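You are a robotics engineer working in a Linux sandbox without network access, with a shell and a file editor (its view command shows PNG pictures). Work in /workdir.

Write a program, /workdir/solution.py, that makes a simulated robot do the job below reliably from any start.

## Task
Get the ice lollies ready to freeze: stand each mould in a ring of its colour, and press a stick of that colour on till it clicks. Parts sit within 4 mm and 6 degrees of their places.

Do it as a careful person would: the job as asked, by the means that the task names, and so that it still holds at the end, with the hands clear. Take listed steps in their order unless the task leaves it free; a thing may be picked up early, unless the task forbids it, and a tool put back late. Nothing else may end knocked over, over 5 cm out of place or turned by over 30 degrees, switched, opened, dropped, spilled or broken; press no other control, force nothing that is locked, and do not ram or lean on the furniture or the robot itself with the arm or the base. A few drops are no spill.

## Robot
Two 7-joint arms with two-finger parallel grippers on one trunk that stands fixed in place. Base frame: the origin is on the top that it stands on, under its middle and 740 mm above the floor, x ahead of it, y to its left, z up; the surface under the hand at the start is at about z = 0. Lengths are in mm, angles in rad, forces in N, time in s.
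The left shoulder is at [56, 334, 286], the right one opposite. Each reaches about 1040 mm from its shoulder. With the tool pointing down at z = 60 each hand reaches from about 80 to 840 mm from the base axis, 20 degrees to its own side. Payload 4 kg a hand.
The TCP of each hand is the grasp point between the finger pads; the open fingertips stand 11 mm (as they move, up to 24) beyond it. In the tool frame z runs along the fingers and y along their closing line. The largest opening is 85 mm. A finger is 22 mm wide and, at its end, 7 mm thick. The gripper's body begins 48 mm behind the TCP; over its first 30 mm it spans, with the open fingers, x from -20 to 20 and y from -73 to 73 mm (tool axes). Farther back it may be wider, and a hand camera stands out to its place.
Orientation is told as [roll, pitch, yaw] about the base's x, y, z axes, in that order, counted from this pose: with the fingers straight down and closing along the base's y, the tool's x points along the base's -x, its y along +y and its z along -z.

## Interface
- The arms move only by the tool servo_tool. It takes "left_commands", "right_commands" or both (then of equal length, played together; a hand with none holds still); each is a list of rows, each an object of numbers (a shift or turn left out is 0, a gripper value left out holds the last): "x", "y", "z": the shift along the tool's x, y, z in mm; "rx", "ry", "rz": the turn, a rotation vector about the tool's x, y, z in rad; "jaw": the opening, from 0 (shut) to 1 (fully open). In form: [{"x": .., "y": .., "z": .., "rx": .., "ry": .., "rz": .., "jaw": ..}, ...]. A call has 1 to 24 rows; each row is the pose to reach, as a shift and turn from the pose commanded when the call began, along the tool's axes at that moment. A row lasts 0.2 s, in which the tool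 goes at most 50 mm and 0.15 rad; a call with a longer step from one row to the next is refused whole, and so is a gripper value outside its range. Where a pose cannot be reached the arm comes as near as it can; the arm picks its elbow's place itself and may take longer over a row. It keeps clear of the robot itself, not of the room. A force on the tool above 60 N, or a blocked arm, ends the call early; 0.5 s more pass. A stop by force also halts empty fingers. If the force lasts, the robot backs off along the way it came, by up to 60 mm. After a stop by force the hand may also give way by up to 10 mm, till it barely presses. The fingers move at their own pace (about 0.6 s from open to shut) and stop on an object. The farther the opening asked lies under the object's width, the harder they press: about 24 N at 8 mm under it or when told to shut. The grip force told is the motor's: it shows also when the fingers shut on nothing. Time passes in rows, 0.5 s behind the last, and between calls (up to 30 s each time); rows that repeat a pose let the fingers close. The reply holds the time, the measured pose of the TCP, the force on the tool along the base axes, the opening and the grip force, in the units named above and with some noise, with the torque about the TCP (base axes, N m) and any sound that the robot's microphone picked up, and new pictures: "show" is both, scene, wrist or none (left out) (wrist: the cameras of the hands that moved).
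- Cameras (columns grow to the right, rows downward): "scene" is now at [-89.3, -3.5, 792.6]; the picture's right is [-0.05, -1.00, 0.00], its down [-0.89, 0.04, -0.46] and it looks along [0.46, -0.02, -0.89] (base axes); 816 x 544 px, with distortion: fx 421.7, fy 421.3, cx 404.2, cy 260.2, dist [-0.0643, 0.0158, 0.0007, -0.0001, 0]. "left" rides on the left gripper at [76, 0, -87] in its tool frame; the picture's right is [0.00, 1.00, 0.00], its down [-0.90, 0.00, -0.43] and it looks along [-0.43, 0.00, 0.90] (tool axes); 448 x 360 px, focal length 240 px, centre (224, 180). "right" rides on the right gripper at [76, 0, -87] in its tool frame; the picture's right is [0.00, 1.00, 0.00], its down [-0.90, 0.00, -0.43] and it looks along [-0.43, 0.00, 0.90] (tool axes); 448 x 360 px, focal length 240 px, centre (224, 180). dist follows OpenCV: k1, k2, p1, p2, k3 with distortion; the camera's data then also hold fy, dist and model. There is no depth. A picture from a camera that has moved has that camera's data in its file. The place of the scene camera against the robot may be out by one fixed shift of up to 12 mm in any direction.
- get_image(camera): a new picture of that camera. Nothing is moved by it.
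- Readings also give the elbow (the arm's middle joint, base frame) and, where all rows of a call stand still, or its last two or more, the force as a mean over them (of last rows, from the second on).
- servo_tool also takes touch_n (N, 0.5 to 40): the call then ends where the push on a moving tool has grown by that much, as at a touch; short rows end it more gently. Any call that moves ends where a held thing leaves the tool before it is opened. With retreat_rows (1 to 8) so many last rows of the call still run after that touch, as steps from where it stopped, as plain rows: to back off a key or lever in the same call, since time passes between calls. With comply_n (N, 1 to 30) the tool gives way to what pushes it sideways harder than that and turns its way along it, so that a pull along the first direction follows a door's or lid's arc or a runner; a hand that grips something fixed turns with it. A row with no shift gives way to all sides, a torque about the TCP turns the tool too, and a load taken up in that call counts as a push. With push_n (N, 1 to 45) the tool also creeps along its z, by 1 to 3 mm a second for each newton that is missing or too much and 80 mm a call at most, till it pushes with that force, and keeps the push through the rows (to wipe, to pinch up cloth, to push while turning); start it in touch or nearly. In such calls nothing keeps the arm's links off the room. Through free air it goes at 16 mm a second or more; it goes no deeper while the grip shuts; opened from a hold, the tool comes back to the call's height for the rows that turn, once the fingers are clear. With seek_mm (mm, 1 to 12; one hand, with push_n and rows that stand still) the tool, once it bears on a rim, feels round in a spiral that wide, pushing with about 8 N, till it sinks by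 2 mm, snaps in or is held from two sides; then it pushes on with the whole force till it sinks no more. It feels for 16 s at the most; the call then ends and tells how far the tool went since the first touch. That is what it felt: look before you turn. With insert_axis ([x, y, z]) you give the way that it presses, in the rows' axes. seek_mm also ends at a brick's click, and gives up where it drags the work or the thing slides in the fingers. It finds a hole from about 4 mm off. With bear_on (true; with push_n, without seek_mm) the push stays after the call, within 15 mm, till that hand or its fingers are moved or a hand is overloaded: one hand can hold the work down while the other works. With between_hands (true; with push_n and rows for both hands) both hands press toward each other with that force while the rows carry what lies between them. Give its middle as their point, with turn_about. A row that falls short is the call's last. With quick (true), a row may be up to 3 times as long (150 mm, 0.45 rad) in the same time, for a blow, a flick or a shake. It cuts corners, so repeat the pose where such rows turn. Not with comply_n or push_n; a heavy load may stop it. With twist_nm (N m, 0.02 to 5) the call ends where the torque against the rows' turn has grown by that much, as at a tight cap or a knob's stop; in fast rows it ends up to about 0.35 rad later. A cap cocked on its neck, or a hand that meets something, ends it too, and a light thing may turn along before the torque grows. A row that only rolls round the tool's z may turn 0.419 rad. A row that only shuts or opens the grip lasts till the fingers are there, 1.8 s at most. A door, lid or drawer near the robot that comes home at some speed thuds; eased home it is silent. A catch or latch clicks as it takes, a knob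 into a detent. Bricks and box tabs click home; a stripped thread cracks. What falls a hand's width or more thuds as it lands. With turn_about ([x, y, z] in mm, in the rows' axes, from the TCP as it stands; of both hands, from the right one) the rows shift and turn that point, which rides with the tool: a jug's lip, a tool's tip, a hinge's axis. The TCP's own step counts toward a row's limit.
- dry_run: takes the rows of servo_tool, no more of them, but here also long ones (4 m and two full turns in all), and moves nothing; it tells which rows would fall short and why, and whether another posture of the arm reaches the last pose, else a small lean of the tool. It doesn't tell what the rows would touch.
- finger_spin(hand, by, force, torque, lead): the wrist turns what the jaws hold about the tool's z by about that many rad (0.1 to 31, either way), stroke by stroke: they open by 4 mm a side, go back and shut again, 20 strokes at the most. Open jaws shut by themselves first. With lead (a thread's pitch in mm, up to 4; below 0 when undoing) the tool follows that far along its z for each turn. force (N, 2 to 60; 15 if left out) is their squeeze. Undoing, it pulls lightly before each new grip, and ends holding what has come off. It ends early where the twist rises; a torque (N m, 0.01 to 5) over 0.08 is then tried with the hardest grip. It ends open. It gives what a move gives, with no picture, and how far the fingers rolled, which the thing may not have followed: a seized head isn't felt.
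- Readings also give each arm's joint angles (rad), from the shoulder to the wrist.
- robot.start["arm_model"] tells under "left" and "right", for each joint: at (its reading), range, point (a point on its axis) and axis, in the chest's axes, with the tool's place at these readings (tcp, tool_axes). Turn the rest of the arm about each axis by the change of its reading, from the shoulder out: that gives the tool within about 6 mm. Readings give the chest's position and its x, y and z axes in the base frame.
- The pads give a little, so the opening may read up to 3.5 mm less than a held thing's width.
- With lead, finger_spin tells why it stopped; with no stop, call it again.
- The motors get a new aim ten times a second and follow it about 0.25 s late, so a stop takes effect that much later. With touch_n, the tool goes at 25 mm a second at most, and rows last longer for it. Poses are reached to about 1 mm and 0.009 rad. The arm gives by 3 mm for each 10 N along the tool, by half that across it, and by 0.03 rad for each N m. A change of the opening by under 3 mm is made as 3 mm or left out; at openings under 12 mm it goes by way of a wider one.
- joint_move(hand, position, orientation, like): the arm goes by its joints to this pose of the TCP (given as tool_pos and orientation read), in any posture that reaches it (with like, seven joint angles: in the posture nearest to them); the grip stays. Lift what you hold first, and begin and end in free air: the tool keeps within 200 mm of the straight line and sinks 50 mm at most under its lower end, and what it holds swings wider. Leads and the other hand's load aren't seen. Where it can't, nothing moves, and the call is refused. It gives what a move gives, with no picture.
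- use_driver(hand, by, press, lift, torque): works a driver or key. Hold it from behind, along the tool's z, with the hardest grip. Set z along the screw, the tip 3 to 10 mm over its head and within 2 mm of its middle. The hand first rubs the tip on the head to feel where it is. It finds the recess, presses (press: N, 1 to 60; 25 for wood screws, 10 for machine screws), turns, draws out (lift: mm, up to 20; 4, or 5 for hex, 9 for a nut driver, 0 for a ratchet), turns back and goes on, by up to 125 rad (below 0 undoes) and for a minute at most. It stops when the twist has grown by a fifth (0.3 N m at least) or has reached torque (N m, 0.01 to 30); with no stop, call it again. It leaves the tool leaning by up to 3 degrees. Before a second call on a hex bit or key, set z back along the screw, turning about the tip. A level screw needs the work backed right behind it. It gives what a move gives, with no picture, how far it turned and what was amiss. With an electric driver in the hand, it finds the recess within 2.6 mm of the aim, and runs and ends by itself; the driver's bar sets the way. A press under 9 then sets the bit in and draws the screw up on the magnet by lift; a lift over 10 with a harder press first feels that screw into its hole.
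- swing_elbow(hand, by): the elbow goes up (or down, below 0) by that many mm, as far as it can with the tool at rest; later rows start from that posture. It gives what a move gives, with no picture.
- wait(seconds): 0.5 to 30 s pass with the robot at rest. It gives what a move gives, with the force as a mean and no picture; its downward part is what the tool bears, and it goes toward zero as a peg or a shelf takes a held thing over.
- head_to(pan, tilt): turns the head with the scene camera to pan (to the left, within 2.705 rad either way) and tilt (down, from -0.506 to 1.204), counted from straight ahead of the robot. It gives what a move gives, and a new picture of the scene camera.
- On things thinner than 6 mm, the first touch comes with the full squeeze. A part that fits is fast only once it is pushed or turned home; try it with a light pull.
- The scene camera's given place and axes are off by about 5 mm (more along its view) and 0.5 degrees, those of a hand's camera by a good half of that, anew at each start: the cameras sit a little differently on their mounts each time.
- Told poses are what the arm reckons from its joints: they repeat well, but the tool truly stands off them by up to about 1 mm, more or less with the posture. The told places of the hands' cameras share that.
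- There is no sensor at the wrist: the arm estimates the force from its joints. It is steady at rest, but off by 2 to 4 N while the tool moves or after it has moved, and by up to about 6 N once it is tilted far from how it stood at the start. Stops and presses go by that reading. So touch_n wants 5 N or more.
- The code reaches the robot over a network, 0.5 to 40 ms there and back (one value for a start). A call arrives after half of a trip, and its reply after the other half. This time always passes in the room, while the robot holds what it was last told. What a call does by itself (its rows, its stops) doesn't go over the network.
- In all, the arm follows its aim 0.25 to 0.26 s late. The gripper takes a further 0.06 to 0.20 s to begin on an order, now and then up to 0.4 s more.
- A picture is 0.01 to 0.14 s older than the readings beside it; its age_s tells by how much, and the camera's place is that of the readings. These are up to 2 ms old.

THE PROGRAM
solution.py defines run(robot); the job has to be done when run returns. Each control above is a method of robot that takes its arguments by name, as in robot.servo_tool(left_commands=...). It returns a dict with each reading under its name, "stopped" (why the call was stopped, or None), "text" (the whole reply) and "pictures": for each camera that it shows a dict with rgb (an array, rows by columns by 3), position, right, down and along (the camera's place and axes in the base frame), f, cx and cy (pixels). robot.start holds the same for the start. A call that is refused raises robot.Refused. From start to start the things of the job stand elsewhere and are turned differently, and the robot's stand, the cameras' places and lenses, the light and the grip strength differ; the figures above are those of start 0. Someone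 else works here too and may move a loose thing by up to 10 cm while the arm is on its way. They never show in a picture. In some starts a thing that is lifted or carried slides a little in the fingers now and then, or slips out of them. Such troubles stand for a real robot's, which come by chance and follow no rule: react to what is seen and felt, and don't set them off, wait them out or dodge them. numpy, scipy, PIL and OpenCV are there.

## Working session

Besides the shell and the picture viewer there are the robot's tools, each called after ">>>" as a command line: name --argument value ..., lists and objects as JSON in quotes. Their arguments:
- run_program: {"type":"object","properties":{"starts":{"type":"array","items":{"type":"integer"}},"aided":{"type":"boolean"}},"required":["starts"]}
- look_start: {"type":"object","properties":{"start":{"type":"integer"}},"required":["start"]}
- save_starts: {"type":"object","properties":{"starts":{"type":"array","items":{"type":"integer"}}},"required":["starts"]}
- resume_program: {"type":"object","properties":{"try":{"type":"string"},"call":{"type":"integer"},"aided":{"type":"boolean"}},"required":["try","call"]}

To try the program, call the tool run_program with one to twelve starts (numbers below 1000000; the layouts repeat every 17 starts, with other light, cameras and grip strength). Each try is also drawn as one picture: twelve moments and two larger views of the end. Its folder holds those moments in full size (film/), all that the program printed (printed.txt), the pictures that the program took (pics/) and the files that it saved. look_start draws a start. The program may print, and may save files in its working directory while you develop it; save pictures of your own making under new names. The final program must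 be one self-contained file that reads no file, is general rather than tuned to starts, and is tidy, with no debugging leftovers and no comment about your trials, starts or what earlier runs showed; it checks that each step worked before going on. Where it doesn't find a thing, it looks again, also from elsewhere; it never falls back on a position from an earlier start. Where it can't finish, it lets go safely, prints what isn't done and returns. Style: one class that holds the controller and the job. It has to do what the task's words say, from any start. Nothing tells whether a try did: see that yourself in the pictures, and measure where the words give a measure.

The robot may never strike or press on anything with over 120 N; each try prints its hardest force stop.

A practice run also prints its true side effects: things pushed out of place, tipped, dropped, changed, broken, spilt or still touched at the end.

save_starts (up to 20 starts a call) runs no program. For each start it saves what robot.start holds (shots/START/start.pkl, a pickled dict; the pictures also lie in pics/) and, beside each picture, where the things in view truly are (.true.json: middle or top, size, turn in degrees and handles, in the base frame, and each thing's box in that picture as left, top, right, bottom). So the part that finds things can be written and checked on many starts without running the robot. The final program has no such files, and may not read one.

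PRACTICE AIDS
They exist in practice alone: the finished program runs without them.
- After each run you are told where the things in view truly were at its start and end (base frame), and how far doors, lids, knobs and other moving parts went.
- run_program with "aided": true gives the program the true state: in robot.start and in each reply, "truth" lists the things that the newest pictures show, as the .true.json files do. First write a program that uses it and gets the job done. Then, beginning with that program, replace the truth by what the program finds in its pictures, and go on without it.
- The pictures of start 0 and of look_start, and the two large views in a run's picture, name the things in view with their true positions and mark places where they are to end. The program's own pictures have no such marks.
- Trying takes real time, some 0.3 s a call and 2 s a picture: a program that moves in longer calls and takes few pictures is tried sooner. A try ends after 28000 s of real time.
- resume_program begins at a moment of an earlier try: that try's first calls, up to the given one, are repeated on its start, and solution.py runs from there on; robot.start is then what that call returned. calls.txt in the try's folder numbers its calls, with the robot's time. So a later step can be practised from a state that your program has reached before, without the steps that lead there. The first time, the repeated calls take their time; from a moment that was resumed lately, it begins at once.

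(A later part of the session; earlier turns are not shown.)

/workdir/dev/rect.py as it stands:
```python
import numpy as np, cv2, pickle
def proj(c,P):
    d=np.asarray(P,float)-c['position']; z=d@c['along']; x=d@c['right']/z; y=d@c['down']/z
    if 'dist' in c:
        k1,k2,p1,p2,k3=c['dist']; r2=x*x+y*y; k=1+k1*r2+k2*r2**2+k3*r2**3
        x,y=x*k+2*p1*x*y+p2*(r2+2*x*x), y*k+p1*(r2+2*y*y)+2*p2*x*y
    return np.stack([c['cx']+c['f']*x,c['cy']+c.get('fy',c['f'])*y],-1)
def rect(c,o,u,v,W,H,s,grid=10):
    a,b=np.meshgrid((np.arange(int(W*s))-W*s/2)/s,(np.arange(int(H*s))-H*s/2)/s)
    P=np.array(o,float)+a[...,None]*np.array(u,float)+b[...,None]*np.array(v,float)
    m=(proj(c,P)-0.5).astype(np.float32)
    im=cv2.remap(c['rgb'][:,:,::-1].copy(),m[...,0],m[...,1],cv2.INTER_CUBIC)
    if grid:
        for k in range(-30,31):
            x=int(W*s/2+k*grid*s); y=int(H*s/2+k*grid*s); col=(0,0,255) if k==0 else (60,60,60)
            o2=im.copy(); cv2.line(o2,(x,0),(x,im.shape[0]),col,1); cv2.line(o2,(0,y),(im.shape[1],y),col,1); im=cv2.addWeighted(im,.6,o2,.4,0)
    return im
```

View /tmp/a.png

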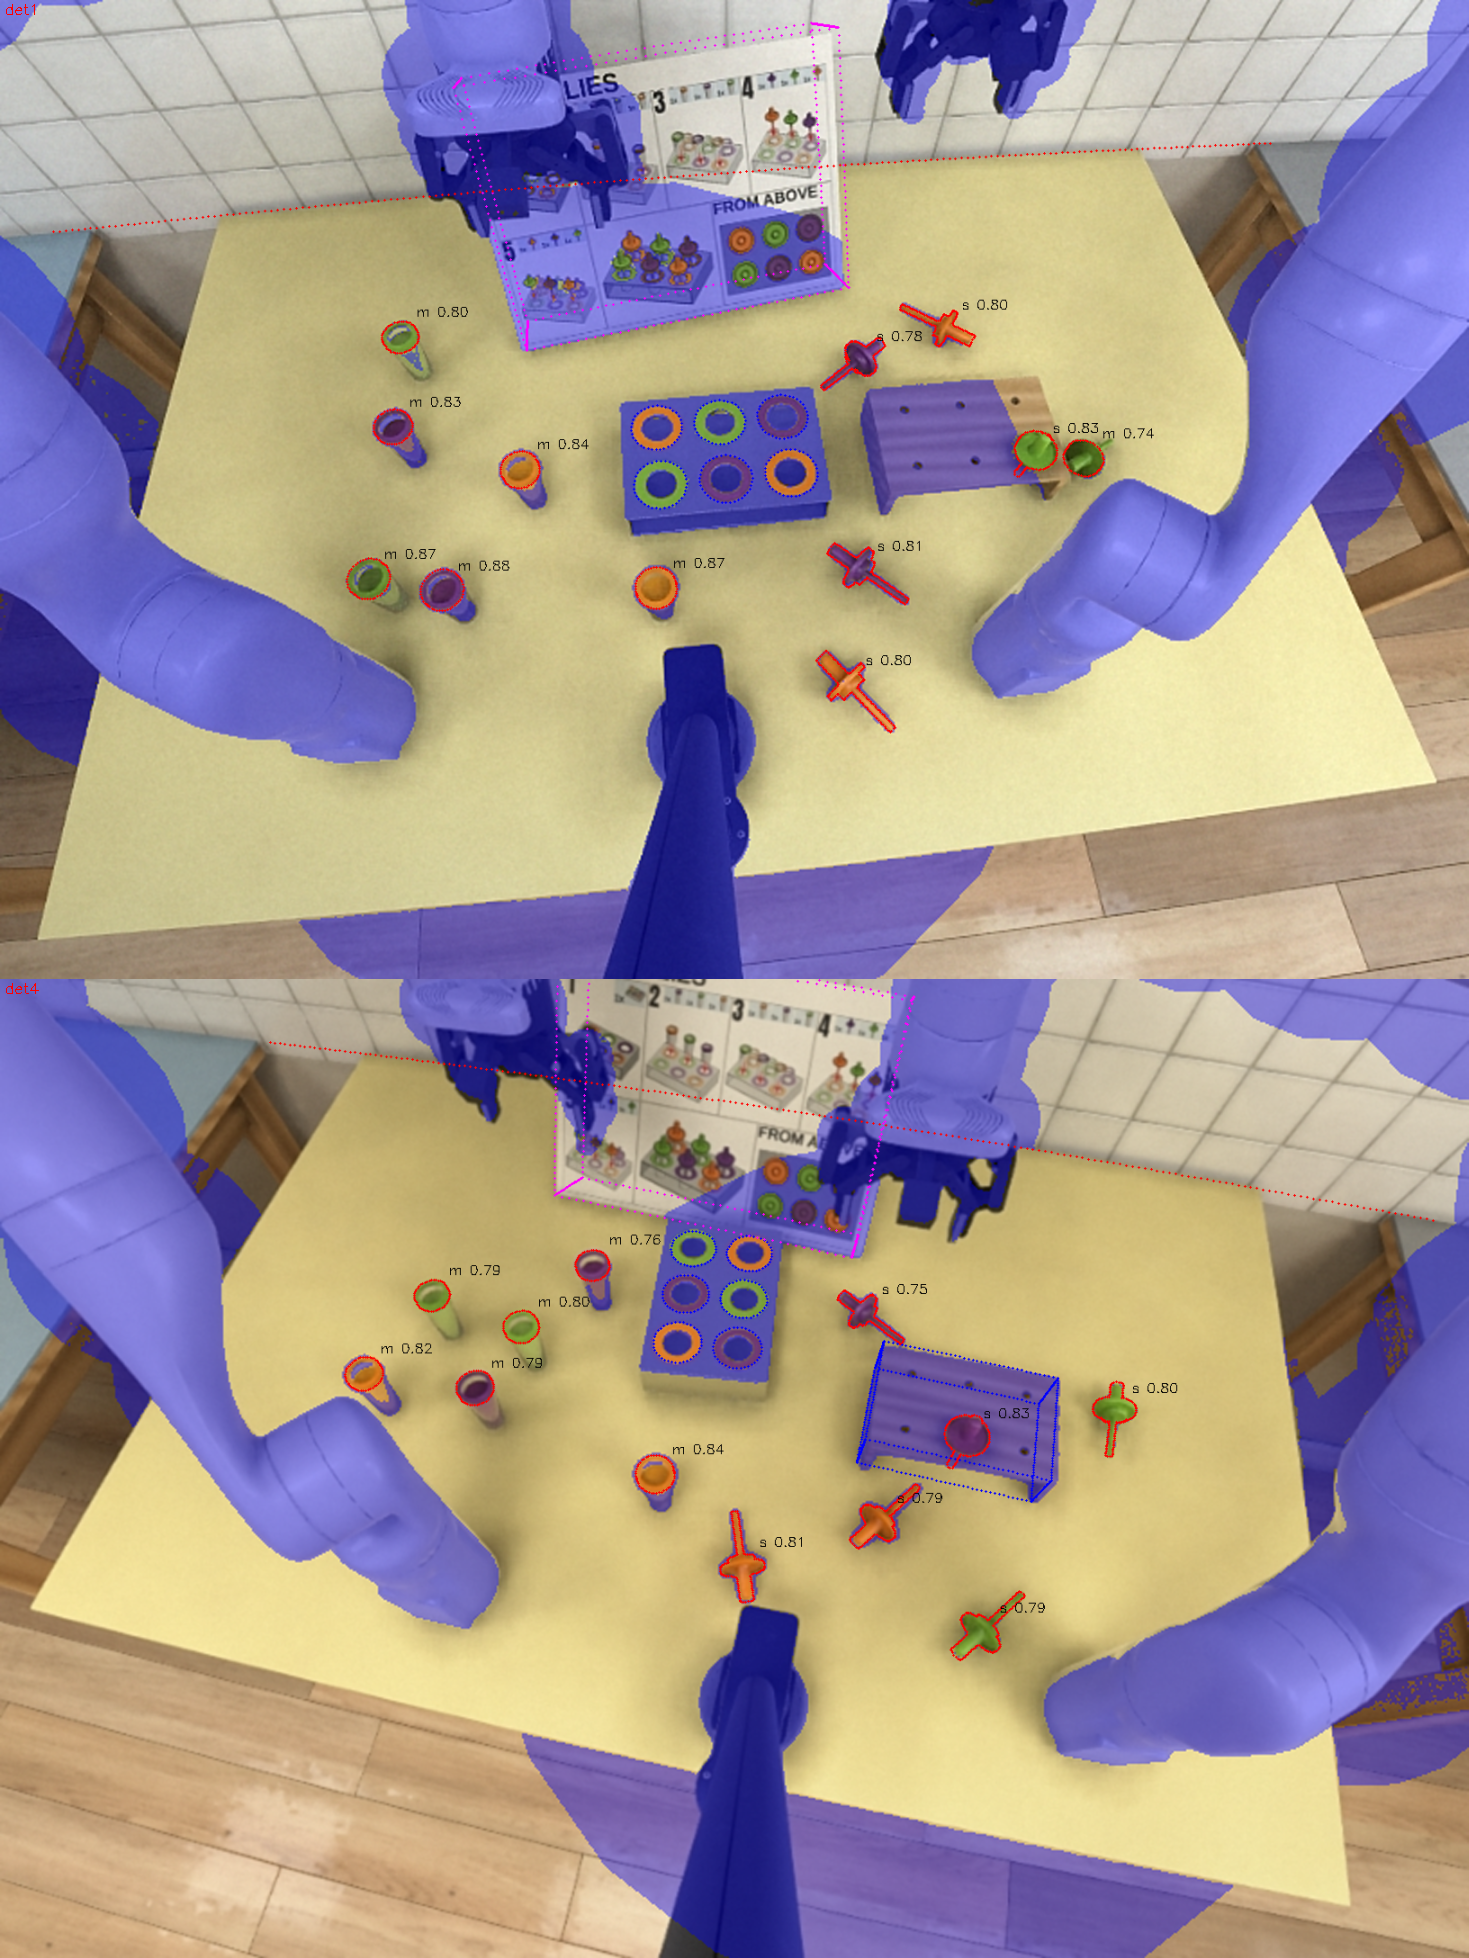

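```bash
cd /workdir; python3 -c "
import sys; sys.path.insert(0,'dev')
from rect import *
from scipy.optimize import least_squares
L=pickle.load(open('runs/003_start0/log.pkl','rb'))
w=[r for t,r in L if t=='lift'][0]['pictures']['right']; s=pickle.load(open('shots/0/start.pkl','rb'))['pictures']['scene']
for name,a,b in (('front mid',(397,369),(382,167)),('pole foot',(398,420),(401,102))):
    r=least_squares(lambda P:np.concatenate([proj(s,P)-a,proj(w,P)-b]),[0,0,100]); print(name,r.x.round(),r.fun.round(1))
im=cv2.resize(w['rgb'][:,:,::-1],None,fx=3,fy=3,interpolation=cv2.INTER_CUBIC)
t=np.linspace(0,6.3,60)
for c,r,z in (((0,0),50,0),((0,0),50,75),((60,-330),46,0),((60,-330),46,150)):
    for x,y in proj(w,np.column_stack([c[0]+r*np.cos(t),c[1]+r*np.sin(t),z+0*t])): cv2.circle(im,(int(3*x),int(3*y)),1,(0,0,255),-1)
cv2.imwrite('/tmp/a.png',im[:650])
"
```

```text
front mid [74.  5. 92.] [-3.  -1.4 -1.5 -1.6]
pole foot [-11.   4. 106.] [-0.9 -0.3 -0.5 -0.5]
```

View /tmp/a.png

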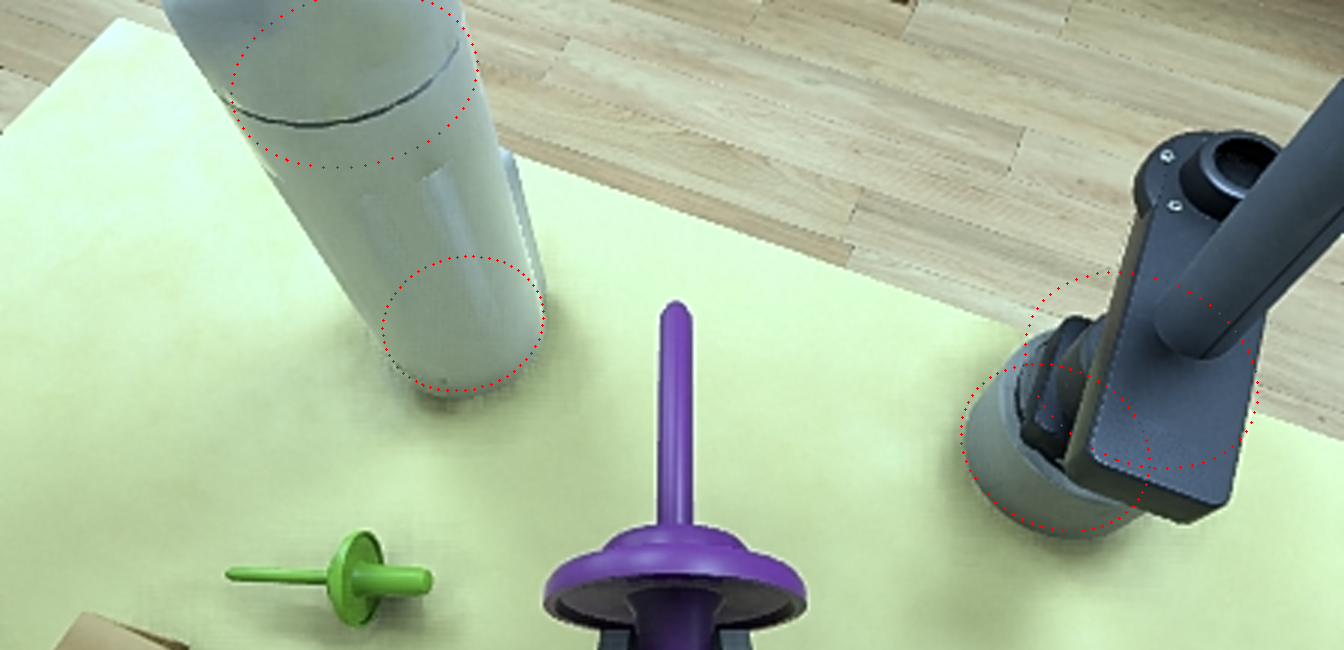

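```bash
cd /workdir && ls -la . src dev && wc -l src/* && cat dev/build.sh && cat src/00_head.py src/05_init.py src/10_geom.py
```

```text
.:
total 40
drwxr-xr-x  8 agent agent 4096 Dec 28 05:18 .
drwxr-xr-x 22 root  root  4096 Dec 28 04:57 ..
drwxr-xr-x  2 agent agent 4096 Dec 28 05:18 dev
drwxr-xr-x  2 agent agent 4096 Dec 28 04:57 pics
drwxr-xr-x  5 agent agent 4096 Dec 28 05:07 runs
drwxr-xr-x 79 agent agent 4096 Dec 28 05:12 shots
-rw-r--r--  1 agent agent 6283 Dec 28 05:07 solution.py
drwxr-xr-x  2 agent agent 4096 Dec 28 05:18 src
drwxr-xr-x  3 agent agent 4096 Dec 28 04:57 start0

dev:
total 72
drwxr-xr-x 2 agent agent  4096 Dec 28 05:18 .
drwxr-xr-x 8 agent agent  4096 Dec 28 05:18 ..
-rwxr-xr-x 1 agent agent   183 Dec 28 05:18 build.sh
-rw-r--r-- 1 agent agent  2153 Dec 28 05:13 colstat.py
-rw-r--r-- 1 agent agent 35671 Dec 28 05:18 core.py
-rw-r--r-- 1 agent agent  1684 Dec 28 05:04 kin.py
-rw-r--r-- 1 agent agent   621 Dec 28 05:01 mont.py
-rw-r--r-- 1 agent agent  1699 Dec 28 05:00 probe_lib.py
-rw-r--r-- 1 agent agent   987 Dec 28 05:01 rect.py
-rw-r--r-- 1 agent agent  3521 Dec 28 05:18 test_shots.py

src:
total 56
drwxr-xr-x 2 agent agent  4096 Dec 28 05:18 .
drwxr-xr-x 8 agent agent  4096 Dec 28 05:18 ..
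-rw-r--r-- 1 agent agent  1475 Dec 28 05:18 00_head.py
-rw-r--r-- 1 agent agent   516 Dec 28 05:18 05_init.py
-rw-r--r-- 1 agent agent  1605 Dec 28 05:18 10_geom.py
-rw-r--r-- 1 agent agent 17809 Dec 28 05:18 20_vision.py
-rw-r--r-- 1 agent agent  6767 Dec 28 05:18 30_things.py
-rw-r--r-- 1 agent agent  7499 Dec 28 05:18 40_arm.py
   36 src/00_head.py
   11 src/05_init.py
   38 src/10_geom.py
  308 src/20_vision.py
  115 src/30_things.py
  129 src/40_arm.py
  637 total
#!/bin/bash
cd /workdir; cat src/*.py > dev/core.py
if [ "$1" = final ]; then cp dev/core.py solution.py; elif [ "$1" = debug ]; then cat dev/core.py dev/harness.py > solution.py; fi
"""Stand six ice-lolly moulds in the rings of their colours and click a stick onto each.

Lengths are in mm and angles in rad, in the robot's base frame. Moulds and sticks are solids
of revolution, told by a point p and an axis u. A mould's point is the middle of its mouth,
a stick's the middle of the underside of its lid, and u points up when they are in place.
"""
from types import SimpleNamespace

import cv2
import numpy as np
from scipy.spatial.transform import Rotation

UP = np.array([0.0, 0.0, 1.0])
TOOL_DOWN = np.diag([-1.0, 1.0, -1.0])
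HANDS = ("left", "right")
COLOURS = ("green", "purple", "orange")

# Solids are stacks of cylinders: (radius, from, to) along the axis.
SOLID = {"mould": ((19.5, -8.0, 0.0), (17.0, -80.0, -8.0)),
         "stick": ((3.5, -59.5, -8.0), (14.0, -8.0, 0.0), (23.0, 0.0, 5.0), (7.0, 5.0, 37.0))}
OPAQUE = {"mould": SOLID["mould"][:1], "stick": SOLID["stick"], "ring": ((28.0, 0.0, 0.0),)}
MOULD_HEIGHT = 80.0
RING_PLACES = np.array([(x, y) for y in (-35.0, 35.0) for x in (-70.0, 0.0, 70.0)])
STAND_SIZE = np.array([220.0, 144.0, 50.0])
SEAT_HEIGHT = 85.0
HOLDER_SIZE = np.array([200.0, 130.0, 60.0])
LEAFLET_WIDTH, LEAFLET_LENGTH, LEAFLET_LEAN = 420.0, 305.0, 0.52
# A lying stick rests on its lid's edge alone, or also on its tip, or on its handle's end.
STICK_SLOPES = (0.0, 0.33, -0.47)

PLAN_ORIGIN, PLAN_STEP, PLAN_CELLS = np.array([-200.0, -900.0]), 5.0, (270, 360)


class LollyJob:
    """The controller and the job."""

    def __init__(self, robot):
        self.robot = robot
        self.state = robot.start
        self.arms = {hand: self.read_arm(hand) for hand in HANDS}
        self.balance = {camera: self.table_chroma(picture["rgb"])
                        for camera, picture in robot.start["pictures"].items()}
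        self.correction = {camera: np.zeros(6) for camera in self.balance}
        self.stand = self.ring_colours = self.holder = self.leaflet = self.wall = None
        self.things = []
        self.held = None

    # ------------------------------------------------------------------ geometry

    @staticmethod
    def unit(v):
        return v / np.maximum(np.linalg.norm(v, axis=-1, keepdims=True), 1e-9)

    @staticmethod
    def turn(vector):
        """Rotation matrices of rotation vectors."""
        return Rotation.from_rotvec(vector).as_matrix()

    @staticmethod
    def grid(*values):
        """Every combination of the values, one array for each argument."""
        return [axis.ravel() for axis in np.meshgrid(*values, indexing="ij")]

    @staticmethod
    def heading(yaw, slope=0.0):
        yaw, slope = np.broadcast_arrays(yaw, slope)
        return np.stack([np.cos(yaw) * np.cos(slope), np.sin(yaw) * np.cos(slope), np.sin(slope)], -1)

    @staticmethod
    def depth_below(kind, u):
        """How far a solid reaches below its point when its axis is u."""
        rise = np.asarray(u)[..., 2]
        flat = np.sqrt(np.maximum(1 - rise ** 2, 0))
        return np.max([r * flat - s * rise for r, *ends in SOLID[kind] for s in ends], axis=0)

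    def ring_centres(self, stand):
        """The six rings of a stand at (x, y, yaw)."""
        local = np.column_stack([RING_PLACES, np.full(6, STAND_SIZE[2])])
        return local @ self.turn(stand[2] * UP).T + [stand[0], stand[1], 0]

    def is_over(self, place, size, points, margin=0.0):
        """Which points lie over the footprint of a box that stands at (x, y, yaw)."""
        local = (points - np.array([place[0], place[1], 0])) @ self.turn(place[2] * UP)
        return (np.abs(local[..., :2]) < size[:2] / 2 + margin).all(-1)
```

```bash
cd /workdir && cat src/20_vision.py
```

```text
    # ------------------------------------------------------------------ pictures

    @staticmethod
    def chroma(rgb):
        """Log ratios red/green and blue/green, which do not depend on the brightness."""
        level = np.log(rgb.astype(np.float32) + 8)
        return level[..., 0] - level[..., 1], level[..., 2] - level[..., 1]

    def table_chroma(self, rgb):
        """The commonest yellowish chroma of a picture: the table, as this camera renders it."""
        red, blue = self.chroma(cv2.blur(rgb, (3, 3)))
        usable = (rgb.max(2) > 90) & (rgb.max(2) < 252)
        counts, reds, blues = np.histogram2d(red[usable], blue[usable], (50, 50), ((-0.2, 0.3), (-0.7, -0.2)))
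        i, j = np.unravel_index(cv2.GaussianBlur(counts, (0, 0), 1.5).argmax(), counts.shape)
        return reds[i] + 0.005, blues[j] + 0.005

    def make_view(self, camera, picture):
        """A picture with its corrected camera and, per colour, a map of how much each pixel has it."""
        rgb = picture["rgb"]
        red, blue = self.chroma(rgb)
        red, blue = red - self.balance[camera][0], blue - self.balance[camera][1]
        maps = {"green": (-red - 0.3 * blue) / 0.5,
                "purple": np.minimum((red + 0.05) / 0.45, blue / 0.9),
                "orange": np.minimum(red / 0.42, (red - 0.6 * blue) / 0.78)}
        maps = {name: np.clip(value, 0, 1).astype(np.float32) for name, value in maps.items()}
        coloured = np.max(list(maps.values()), axis=0)
        red, blue = cv2.blur(red, (3, 3)), cv2.blur(blue, (3, 3))
        glare = rgb.max(2) > 250
        table = (red > -0.12) & (red < 0.055) & (blue > -0.2) & (blue < np.where(glare, 0.27, 0.13))
        neutral = ~table & (blue > 0.13) & (red < 0.06)
        maps["coloured"] = 2 * coloured - 1
        maps["wood"] = np.where((red >= 0.055) & (red < 0.22) & (np.abs(blue) < 0.14), 1, -1).astype(np.float32)
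        maps["white"] = (neutral & (rgb.max(2) > 90)).astype(np.float32) - table
        axes = Rotation.from_matrix([picture["right"], picture["down"], picture["along"]]).as_matrix()
        view = SimpleNamespace(
            camera=camera, rgb=rgb.astype(np.float32), maps=maps, coloured=coloured, shape=rgb.shape[:2],
            told=(np.array(picture["position"], float), axes),
            focal=np.array([picture["f"], picture.get("fy", picture["f"])]),
            centre=np.array([picture["cx"], picture["cy"]]) - 0.5,
            lens=np.array(picture.get("dist", np.zeros(5)), float))
        self.mount(view, self.correction[camera])
        view.robot = self.robot_mask(view) & ~table & (coloured < 0.4)
        return view

    def mount(self, view, correction):
        """Set a view's camera to its told place plus a shift and turn along its own axes."""
        position, axes = view.told
        view.eye = position + correction[:3] @ axes
        view.axes = self.turn(correction[3:]) @ axes

    @staticmethod
    def project(view, points):
        """Pixels of points; those behind the camera or far to its side land off the picture."""
        local = (points - view.eye) @ view.axes.T
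        flat = np.clip(local[..., :2] / np.maximum(local[..., 2:], 1e-3), -3, 3)
        if view.lens.any():
            k1, k2, p1, p2, k3 = view.lens
            x, y = flat[..., 0], flat[..., 1]
            r2 = np.minimum(x * x + y * y, 2.5)
            gain = 1 + r2 * (k1 + r2 * (k2 + r2 * k3))
            flat = np.stack([x * gain + 2 * p1 * x * y + p2 * (r2 + 2 * x * x),
                             y * gain + 2 * p2 * x * y + p1 * (r2 + 2 * y * y)], -1)
        return flat * view.focal + view.centre

    @staticmethod
    def on_plane(view, pixels, height):
        """Where the rays of pixels meet a level plane; far away if they miss it."""
        flat = ((pixels - view.centre) / view.focal).reshape(-1, 1, 2)
        flat = cv2.undistortPoints(flat, np.eye(3), view.lens).reshape(-1, 2)
        rays = np.column_stack([flat, np.ones(len(flat))]) @ view.axes
        return view.eye + rays * (max(view.eye[2] - height, 1.0) / np.maximum(-rays[:, 2:], 1e-4))

    @staticmethod
    def sample(image, pixels, outside=0.0):
        """Interpolated values of an image at pixels."""
        count, width = pixels.size // 2, 512
        padded = np.zeros((count + width - count % width, 2), np.float32)
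        padded[:count] = pixels.reshape(-1, 2)
        values = cv2.remap(np.asarray(image, np.float32), padded.reshape(-1, width, 2), None, cv2.INTER_LINEAR,
                           borderMode=cv2.BORDER_CONSTANT, borderValue=(outside,) * 3)
        return values.reshape(len(padded), -1)[:count].reshape(pixels.shape[:-1] + image.shape[2:])

    def paint(self, view, mask, points):
        """Mark the convex hull of points in a mask."""
        points = points[(points - view.eye) @ view.axes[2] > 5]
        if len(points) > 2:
            hull = cv2.convexHull(np.round(self.project(view, points) * 8).astype(np.int32))
            cv2.fillConvexPoly(mask, hull, 1, shift=3)

    def paint_solid(self, view, mask, solid, p, u, margin):
        side = self.unit(np.cross(u, [0.31, 0.83, 0.47]))
        angles = np.linspace(0, 2 * np.pi, 20, endpoint=False)[:, None]
        circle = np.cos(angles) * side + np.sin(angles) * np.cross(u, side)
        for r, low, high in solid:
            self.paint(view, mask, np.vstack([p + s * u + (r + margin) * circle
                                              for s in (low - margin, high + margin)]))

    def paint_box(self, view, mask, box):
        centre, axes, half = box
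        corners = np.column_stack(self.grid(*[np.linspace(-1, 1, 5)] * 3))
        self.paint(view, mask, centre + (corners * half) @ axes.T)

    def robot_mask(self, view):
        """Where the robot may show in a view."""
        mask = np.zeros(view.shape, np.uint8)
        for centre, radius in zip(*self.robot_balls()):
            if (centre - view.eye) @ view.axes[2] > 0.7 * radius + 15:
                self.paint_solid(view, mask, ((radius, -0.6 * radius, 0.6 * radius),), centre,
                                 self.unit(centre - view.eye), 5)
        return mask > 0

    # ------------------------------------------------------------------ outlines

    def outline(self, view, solid, p, u, spacing=3.5):
        """The outline of a solid in n poses: points, outward normals, and which are not inside it."""
        p, u = np.atleast_2d(p)[:, None], np.atleast_2d(u)[:, None]
        to_eye = view.eye - p
        height = (to_eye * u).sum(-1, keepdims=True)
        distance = np.maximum(np.linalg.norm(to_eye - height * u, axis=-1, keepdims=True), 1e-3)
        near = (to_eye - height * u) / distance
        side = np.cross(u, near)
        height, distance = height[:, 0], distance[:, 0]
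        local, normals = [], []
        for r, low, high in solid:
            graze = np.arccos(np.minimum(r / distance, 1))
            count = max(2, round(2.4 * r / spacing))
            arc = (2 * np.arange(count) + 1) / count - 1
            parts = [(np.where(faces, np.pi + arc * (np.pi - graze), arc * graze), np.full(count, s), True)
                     for s, faces in ((high, height > high), (low, height <= low))]
            count = round((high - low) / spacing)
            stations = low + (high - low) * (np.arange(count) + 0.5) / max(count, 1)
            parts += [(sign * graze * np.ones(count), stations, False) for sign in (1, -1)]
            for angle, s, on_cap in parts:
                cos, sin, zero = np.cos(angle), np.sin(angle), np.zeros_like(angle)
                local.append(np.stack([r * cos, r * sin, s + zero], -1))
                normal = np.stack([cos, sin, zero], -1)
                if on_cap:
                    rise = s - height
                    normal = self.unit(np.stack([cos * rise, sin * rise, distance * cos - r], -1))
                    normal = normal * np.where(rise < 0, -1, 1)[..., None]
                normals.append(normal)
        local, normals = np.concatenate(local, 1), np.concatenate(normals, 1)
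        outer = np.ones(local.shape[:2], bool)
        if len(solid) > 1:
            span = np.hypot(height, distance)
            sine, cosine = distance / span, height / span
            beyond = local + 2.5 * normals
            along = beyond[..., 2] * sine - beyond[..., 0] * cosine
            for r, low, high in solid:
                past = (along - np.clip(along, low * sine, high * sine)) / np.maximum(np.abs(cosine), 0.02)
                outer &= past ** 2 + beyond[..., 1] ** 2 > r * r
        frame = np.concatenate([near, side, u], 1)
        return p + local @ frame, normals @ frame, outer

    def contrast(self, view, colour, kind, p, u, spacing=3.5):
        """For n poses: how well the colour fills the outline and stops at it, and the share in sight."""
        points, normals, outer = self.outline(view, OPAQUE[kind], p, u, spacing)
        pixel = np.linalg.norm(points - view.eye, axis=-1, keepdims=True) / view.focal[0]
        inside = self.project(view, points - 2.2 * normals)
        outside = self.project(view, points + (1.8 + 0.8 * pixel) * normals)
        sight = outer * (1 - self.sample(view.hidden[colour], inside, 1.0))
        step = self.sample(view.maps[colour], inside) - self.sample(view.maps[colour], outside)
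        return (step * sight).sum(1) / (sight.sum(1) + 0.12 * outer.sum(1)), sight.sum(1) / outer.sum(1)

    def find_edges(self, view, colour, pixels, normals, reach):
        """How far along its normal from each pixel the colour ends, and how clearly."""
        offsets = np.arange(-reach - 1.5, reach + 1.51, 0.5)
        profile = self.sample(view.maps[colour], pixels[:, None] + offsets[:, None] * normals[:, None], np.nan)
        drop = np.nan_to_num(profile[:, :-6] - profile[:, 6:])
        offsets = offsets[3:-3]
        best = (drop * (1 - 0.35 * (offsets / reach) ** 2)).argmax(1)
        across = offsets[best][:, None] + np.linspace(-2, 2, 9)
        rgb = self.sample(view.rgb, pixels[:, None] + across[..., None] * normals[:, None])
        change = rgb[:, :1] - rgb[:, -1:]
        share = np.clip(((rgb - rgb[:, -1:]) * change).sum(-1) / ((change ** 2).sum(-1) + 1), 0, 1)
        return across[:, 0] + 0.5 * (share.sum(1) - 0.5), drop[np.arange(len(best)), best]

    def fit(self, outlines, start, spread, reach=8.0):
        """Move parameters from a start, known to a spread, until their outlines lie on colour edges.

        outlines(parameters) lists (view, colour, points, normals, usable). Returns the parameters
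        and the number of outline points that an edge supports.
        """
        start, spread = np.array(start, float), np.array(spread, float)

        def trace(values):
            return [(view, colour, self.project(view, points), self.project(view, points + 0.5 * normals), usable,
                     view.focal[0] / np.linalg.norm(points.mean(0) - view.eye))
                    for view, colour, points, normals, usable in outlines(values)]

        values, support = start.copy(), 0
        for search in (reach, reach, reach / 2, reach / 4, 0, 0):
            traced = trace(values)
            moved = [trace(values + 0.01 * step) for step in np.diag(spread)]
            slopes, errors, weights, widths = [], [], [], []
            for k, (view, colour, pixels, outward, usable, scale) in enumerate(traced):
                normals = self.unit(outward - pixels)
                width = max(2.0, round(search * scale))
                error, clarity = self.find_edges(view, colour, pixels, normals, width)
                slopes.append(np.column_stack([((m[k][2] - pixels) * normals).sum(1) / 0.01 for m in moved]))
                errors.append(error)
                weights.append(usable * np.clip((clarity - 0.2) / 0.3, 0, 1))
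                widths.append(np.full(len(error), width))
            slopes, errors, weights, widths = map(np.concatenate, (slopes, errors, weights, widths))
            step = np.zeros(len(values))
            for softness in (1.0, 0.5, 0.25, 0.25):
                trust = weights / (1 + ((errors - slopes @ step) / (softness * widths)) ** 2) ** 2
                step = np.linalg.solve(slopes.T @ (trust[:, None] * slopes) + np.eye(len(values)),
                                       slopes.T @ (trust * errors) - (values - start) / spread)
            values = values + step * spread
            support = (weights * (np.abs(errors - slopes @ step) < 1.0)).sum()
        return values, support

    def fit_solid(self, view, colour, kind, pose, start, spread, reach=8.0):
        """Fit one mould or stick whose (p, u) is pose(parameters); returns p, u and the share supported."""
        def outlines(values):
            points, normals, outer = self.outline(view, OPAQUE[kind], *pose(values), 2.0)
            return [(view, colour, points[0], normals[0], outer[0])]

        values, support = self.fit(outlines, start, spread, reach)
        _, _, points, normals, outer = outlines(values)[0]
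        hidden = self.sample(view.hidden[colour], self.project(view, points - 2 * normals), 1.0)
        return *pose(values), min(support / max((outer * (1 - hidden)).sum(), 0.4 * outer.sum()), 1.0)

    def ring_outlines(self, view, stand):
        points, normals, _ = self.outline(view, OPAQUE["ring"], self.ring_centres(stand), np.tile(UP, (6, 1)))
        free = self.sample(view.covered, self.project(view, points), 1.0) < 0.5
        return [(view, colour, *(part[self.ring_colours == colour].reshape(-1, *part.shape[2:])
                                 for part in (points, normals, free))) for colour in set(self.ring_colours)]

    # ------------------------------------------------------------------ furniture

    def plan_view(self, views, name, height):
        """A map of the views, laid on a level plane and averaged; zero where none sees it."""
        cells = np.column_stack(self.grid(*map(np.arange, PLAN_CELLS))) * PLAN_STEP + PLAN_ORIGIN
        points = np.column_stack([cells, np.full(len(cells), height)])
        total, weight = np.zeros(len(points)), np.zeros(len(points))
        for view in views:
            pixels = self.project(view, points)
            sight = self.sample(~view.robot, pixels)
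            total += sight * self.sample(view.maps[name], pixels)
            weight += sight
        return (total / np.maximum(weight, 1)).reshape(PLAN_CELLS).astype(np.float32)

    def match(self, plan, pattern, radius, yaws):
        """The (x, y, yaw) at which pattern(x, y) agrees best with a plan view, and how well (up to 1)."""
        span = np.arange(-radius, radius + 1, PLAN_STEP)
        x, y = np.meshgrid(span, span, indexing="ij")

        def best_at(yaw):
            kernel = pattern(x * np.cos(yaw) + y * np.sin(yaw), y * np.cos(yaw) - x * np.sin(yaw))
            kernel = (kernel / np.abs(kernel).sum()).astype(np.float32)
            _, score, _, (j, i) = cv2.minMaxLoc(cv2.filter2D(plan, -1, kernel, borderType=cv2.BORDER_CONSTANT))
            return score, *(PLAN_ORIGIN + PLAN_STEP * np.array([i, j])), yaw

        rough = max(map(best_at, yaws))[3]
        score, *place = max(map(best_at, rough + (yaws[1] - yaws[0]) * np.linspace(-0.75, 0.75, 7)))
        return np.array(place), score

    def find_leaflet(self, view):
        """Find the middle of the leaflet's lower edge and the wall behind it; each yaw points away from us."""
        def foot(x, y):
            beside = (np.abs(y) > LEAFLET_WIDTH / 2 + 15) & (np.abs(y) < LEAFLET_WIDTH / 2 + 55)
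            return ((np.abs(y) < LEAFLET_WIDTH / 2) * (np.abs(x) < 30) * np.sign(x)
                    - 3.0 * beside * (x > -10) * (x < 30))

        def edge(x, y):
            return (np.abs(y) < 650) * (np.abs(x) < 30) * np.sign(x)

        plan = self.plan_view([view], "white", 0.0)
        leaflet, score = self.match(plan, foot, 270, np.arange(0, 2 * np.pi, 0.06))
        if score > 0.4:
            self.leaflet = leaflet
            cells = np.column_stack(self.grid(*map(np.arange, PLAN_CELLS))) * PLAN_STEP + PLAN_ORIGIN
            behind = ((cells - leaflet[:2]) @ self.heading(leaflet[2])[:2] > 60).reshape(PLAN_CELLS)
            wall, score = self.match(plan * behind, edge, 660, leaflet[2] + np.arange(-0.3, 0.31, 0.04))
            self.wall = wall if score > 0.1 else leaflet + 195 * np.append(self.heading(leaflet[2])[:2], 0)

    def find_holder(self, views):
        def top(x, y):
            outside = np.maximum(np.abs(x) - HOLDER_SIZE[0] / 2, np.abs(y) - HOLDER_SIZE[1] / 2)
            return np.where(outside < 0, np.where(outside > -20, 1.0, 0.3), -1.0 * (outside < 20))

        holder, score = self.match(self.plan_view(views, "wood", HOLDER_SIZE[2]), top, 150, np.arange(0, np.pi, 0.08))
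        if score > 0.45:
            self.holder = holder
        return score

    def find_stand(self, views):
        """Find the stand anywhere in the views, and the colour of each ring."""
        def rings(x, y):
            radius = np.min([np.hypot(x - a, y - b) for a, b in RING_PLACES], axis=0)
            return 1.3 * (radius > 18) * (radius < 27) - 1.0 * (radius > 29) * (radius < 37)

        plan = self.plan_view(views, "coloured", STAND_SIZE[2])
        stand, score = self.match(plan, rings, 125, np.arange(0, np.pi, 0.06))
        if score < 0.3:
            return False
        if self.stand is not None:
            stand[2] += np.pi * round((self.stand[2] - stand[2]) / np.pi)
        else:
            band = self.ring_centres(stand)[:, None] + 23 * self.heading(np.arange(24) * np.pi / 12)
            votes = [sum(self.sample(view.maps[colour], self.project(view, band)).sum(1) for view in views)
                     for colour in COLOURS]
            self.ring_colours = np.array(COLOURS)[np.argmax(votes, axis=0)]
        self.stand = stand
        return True
```

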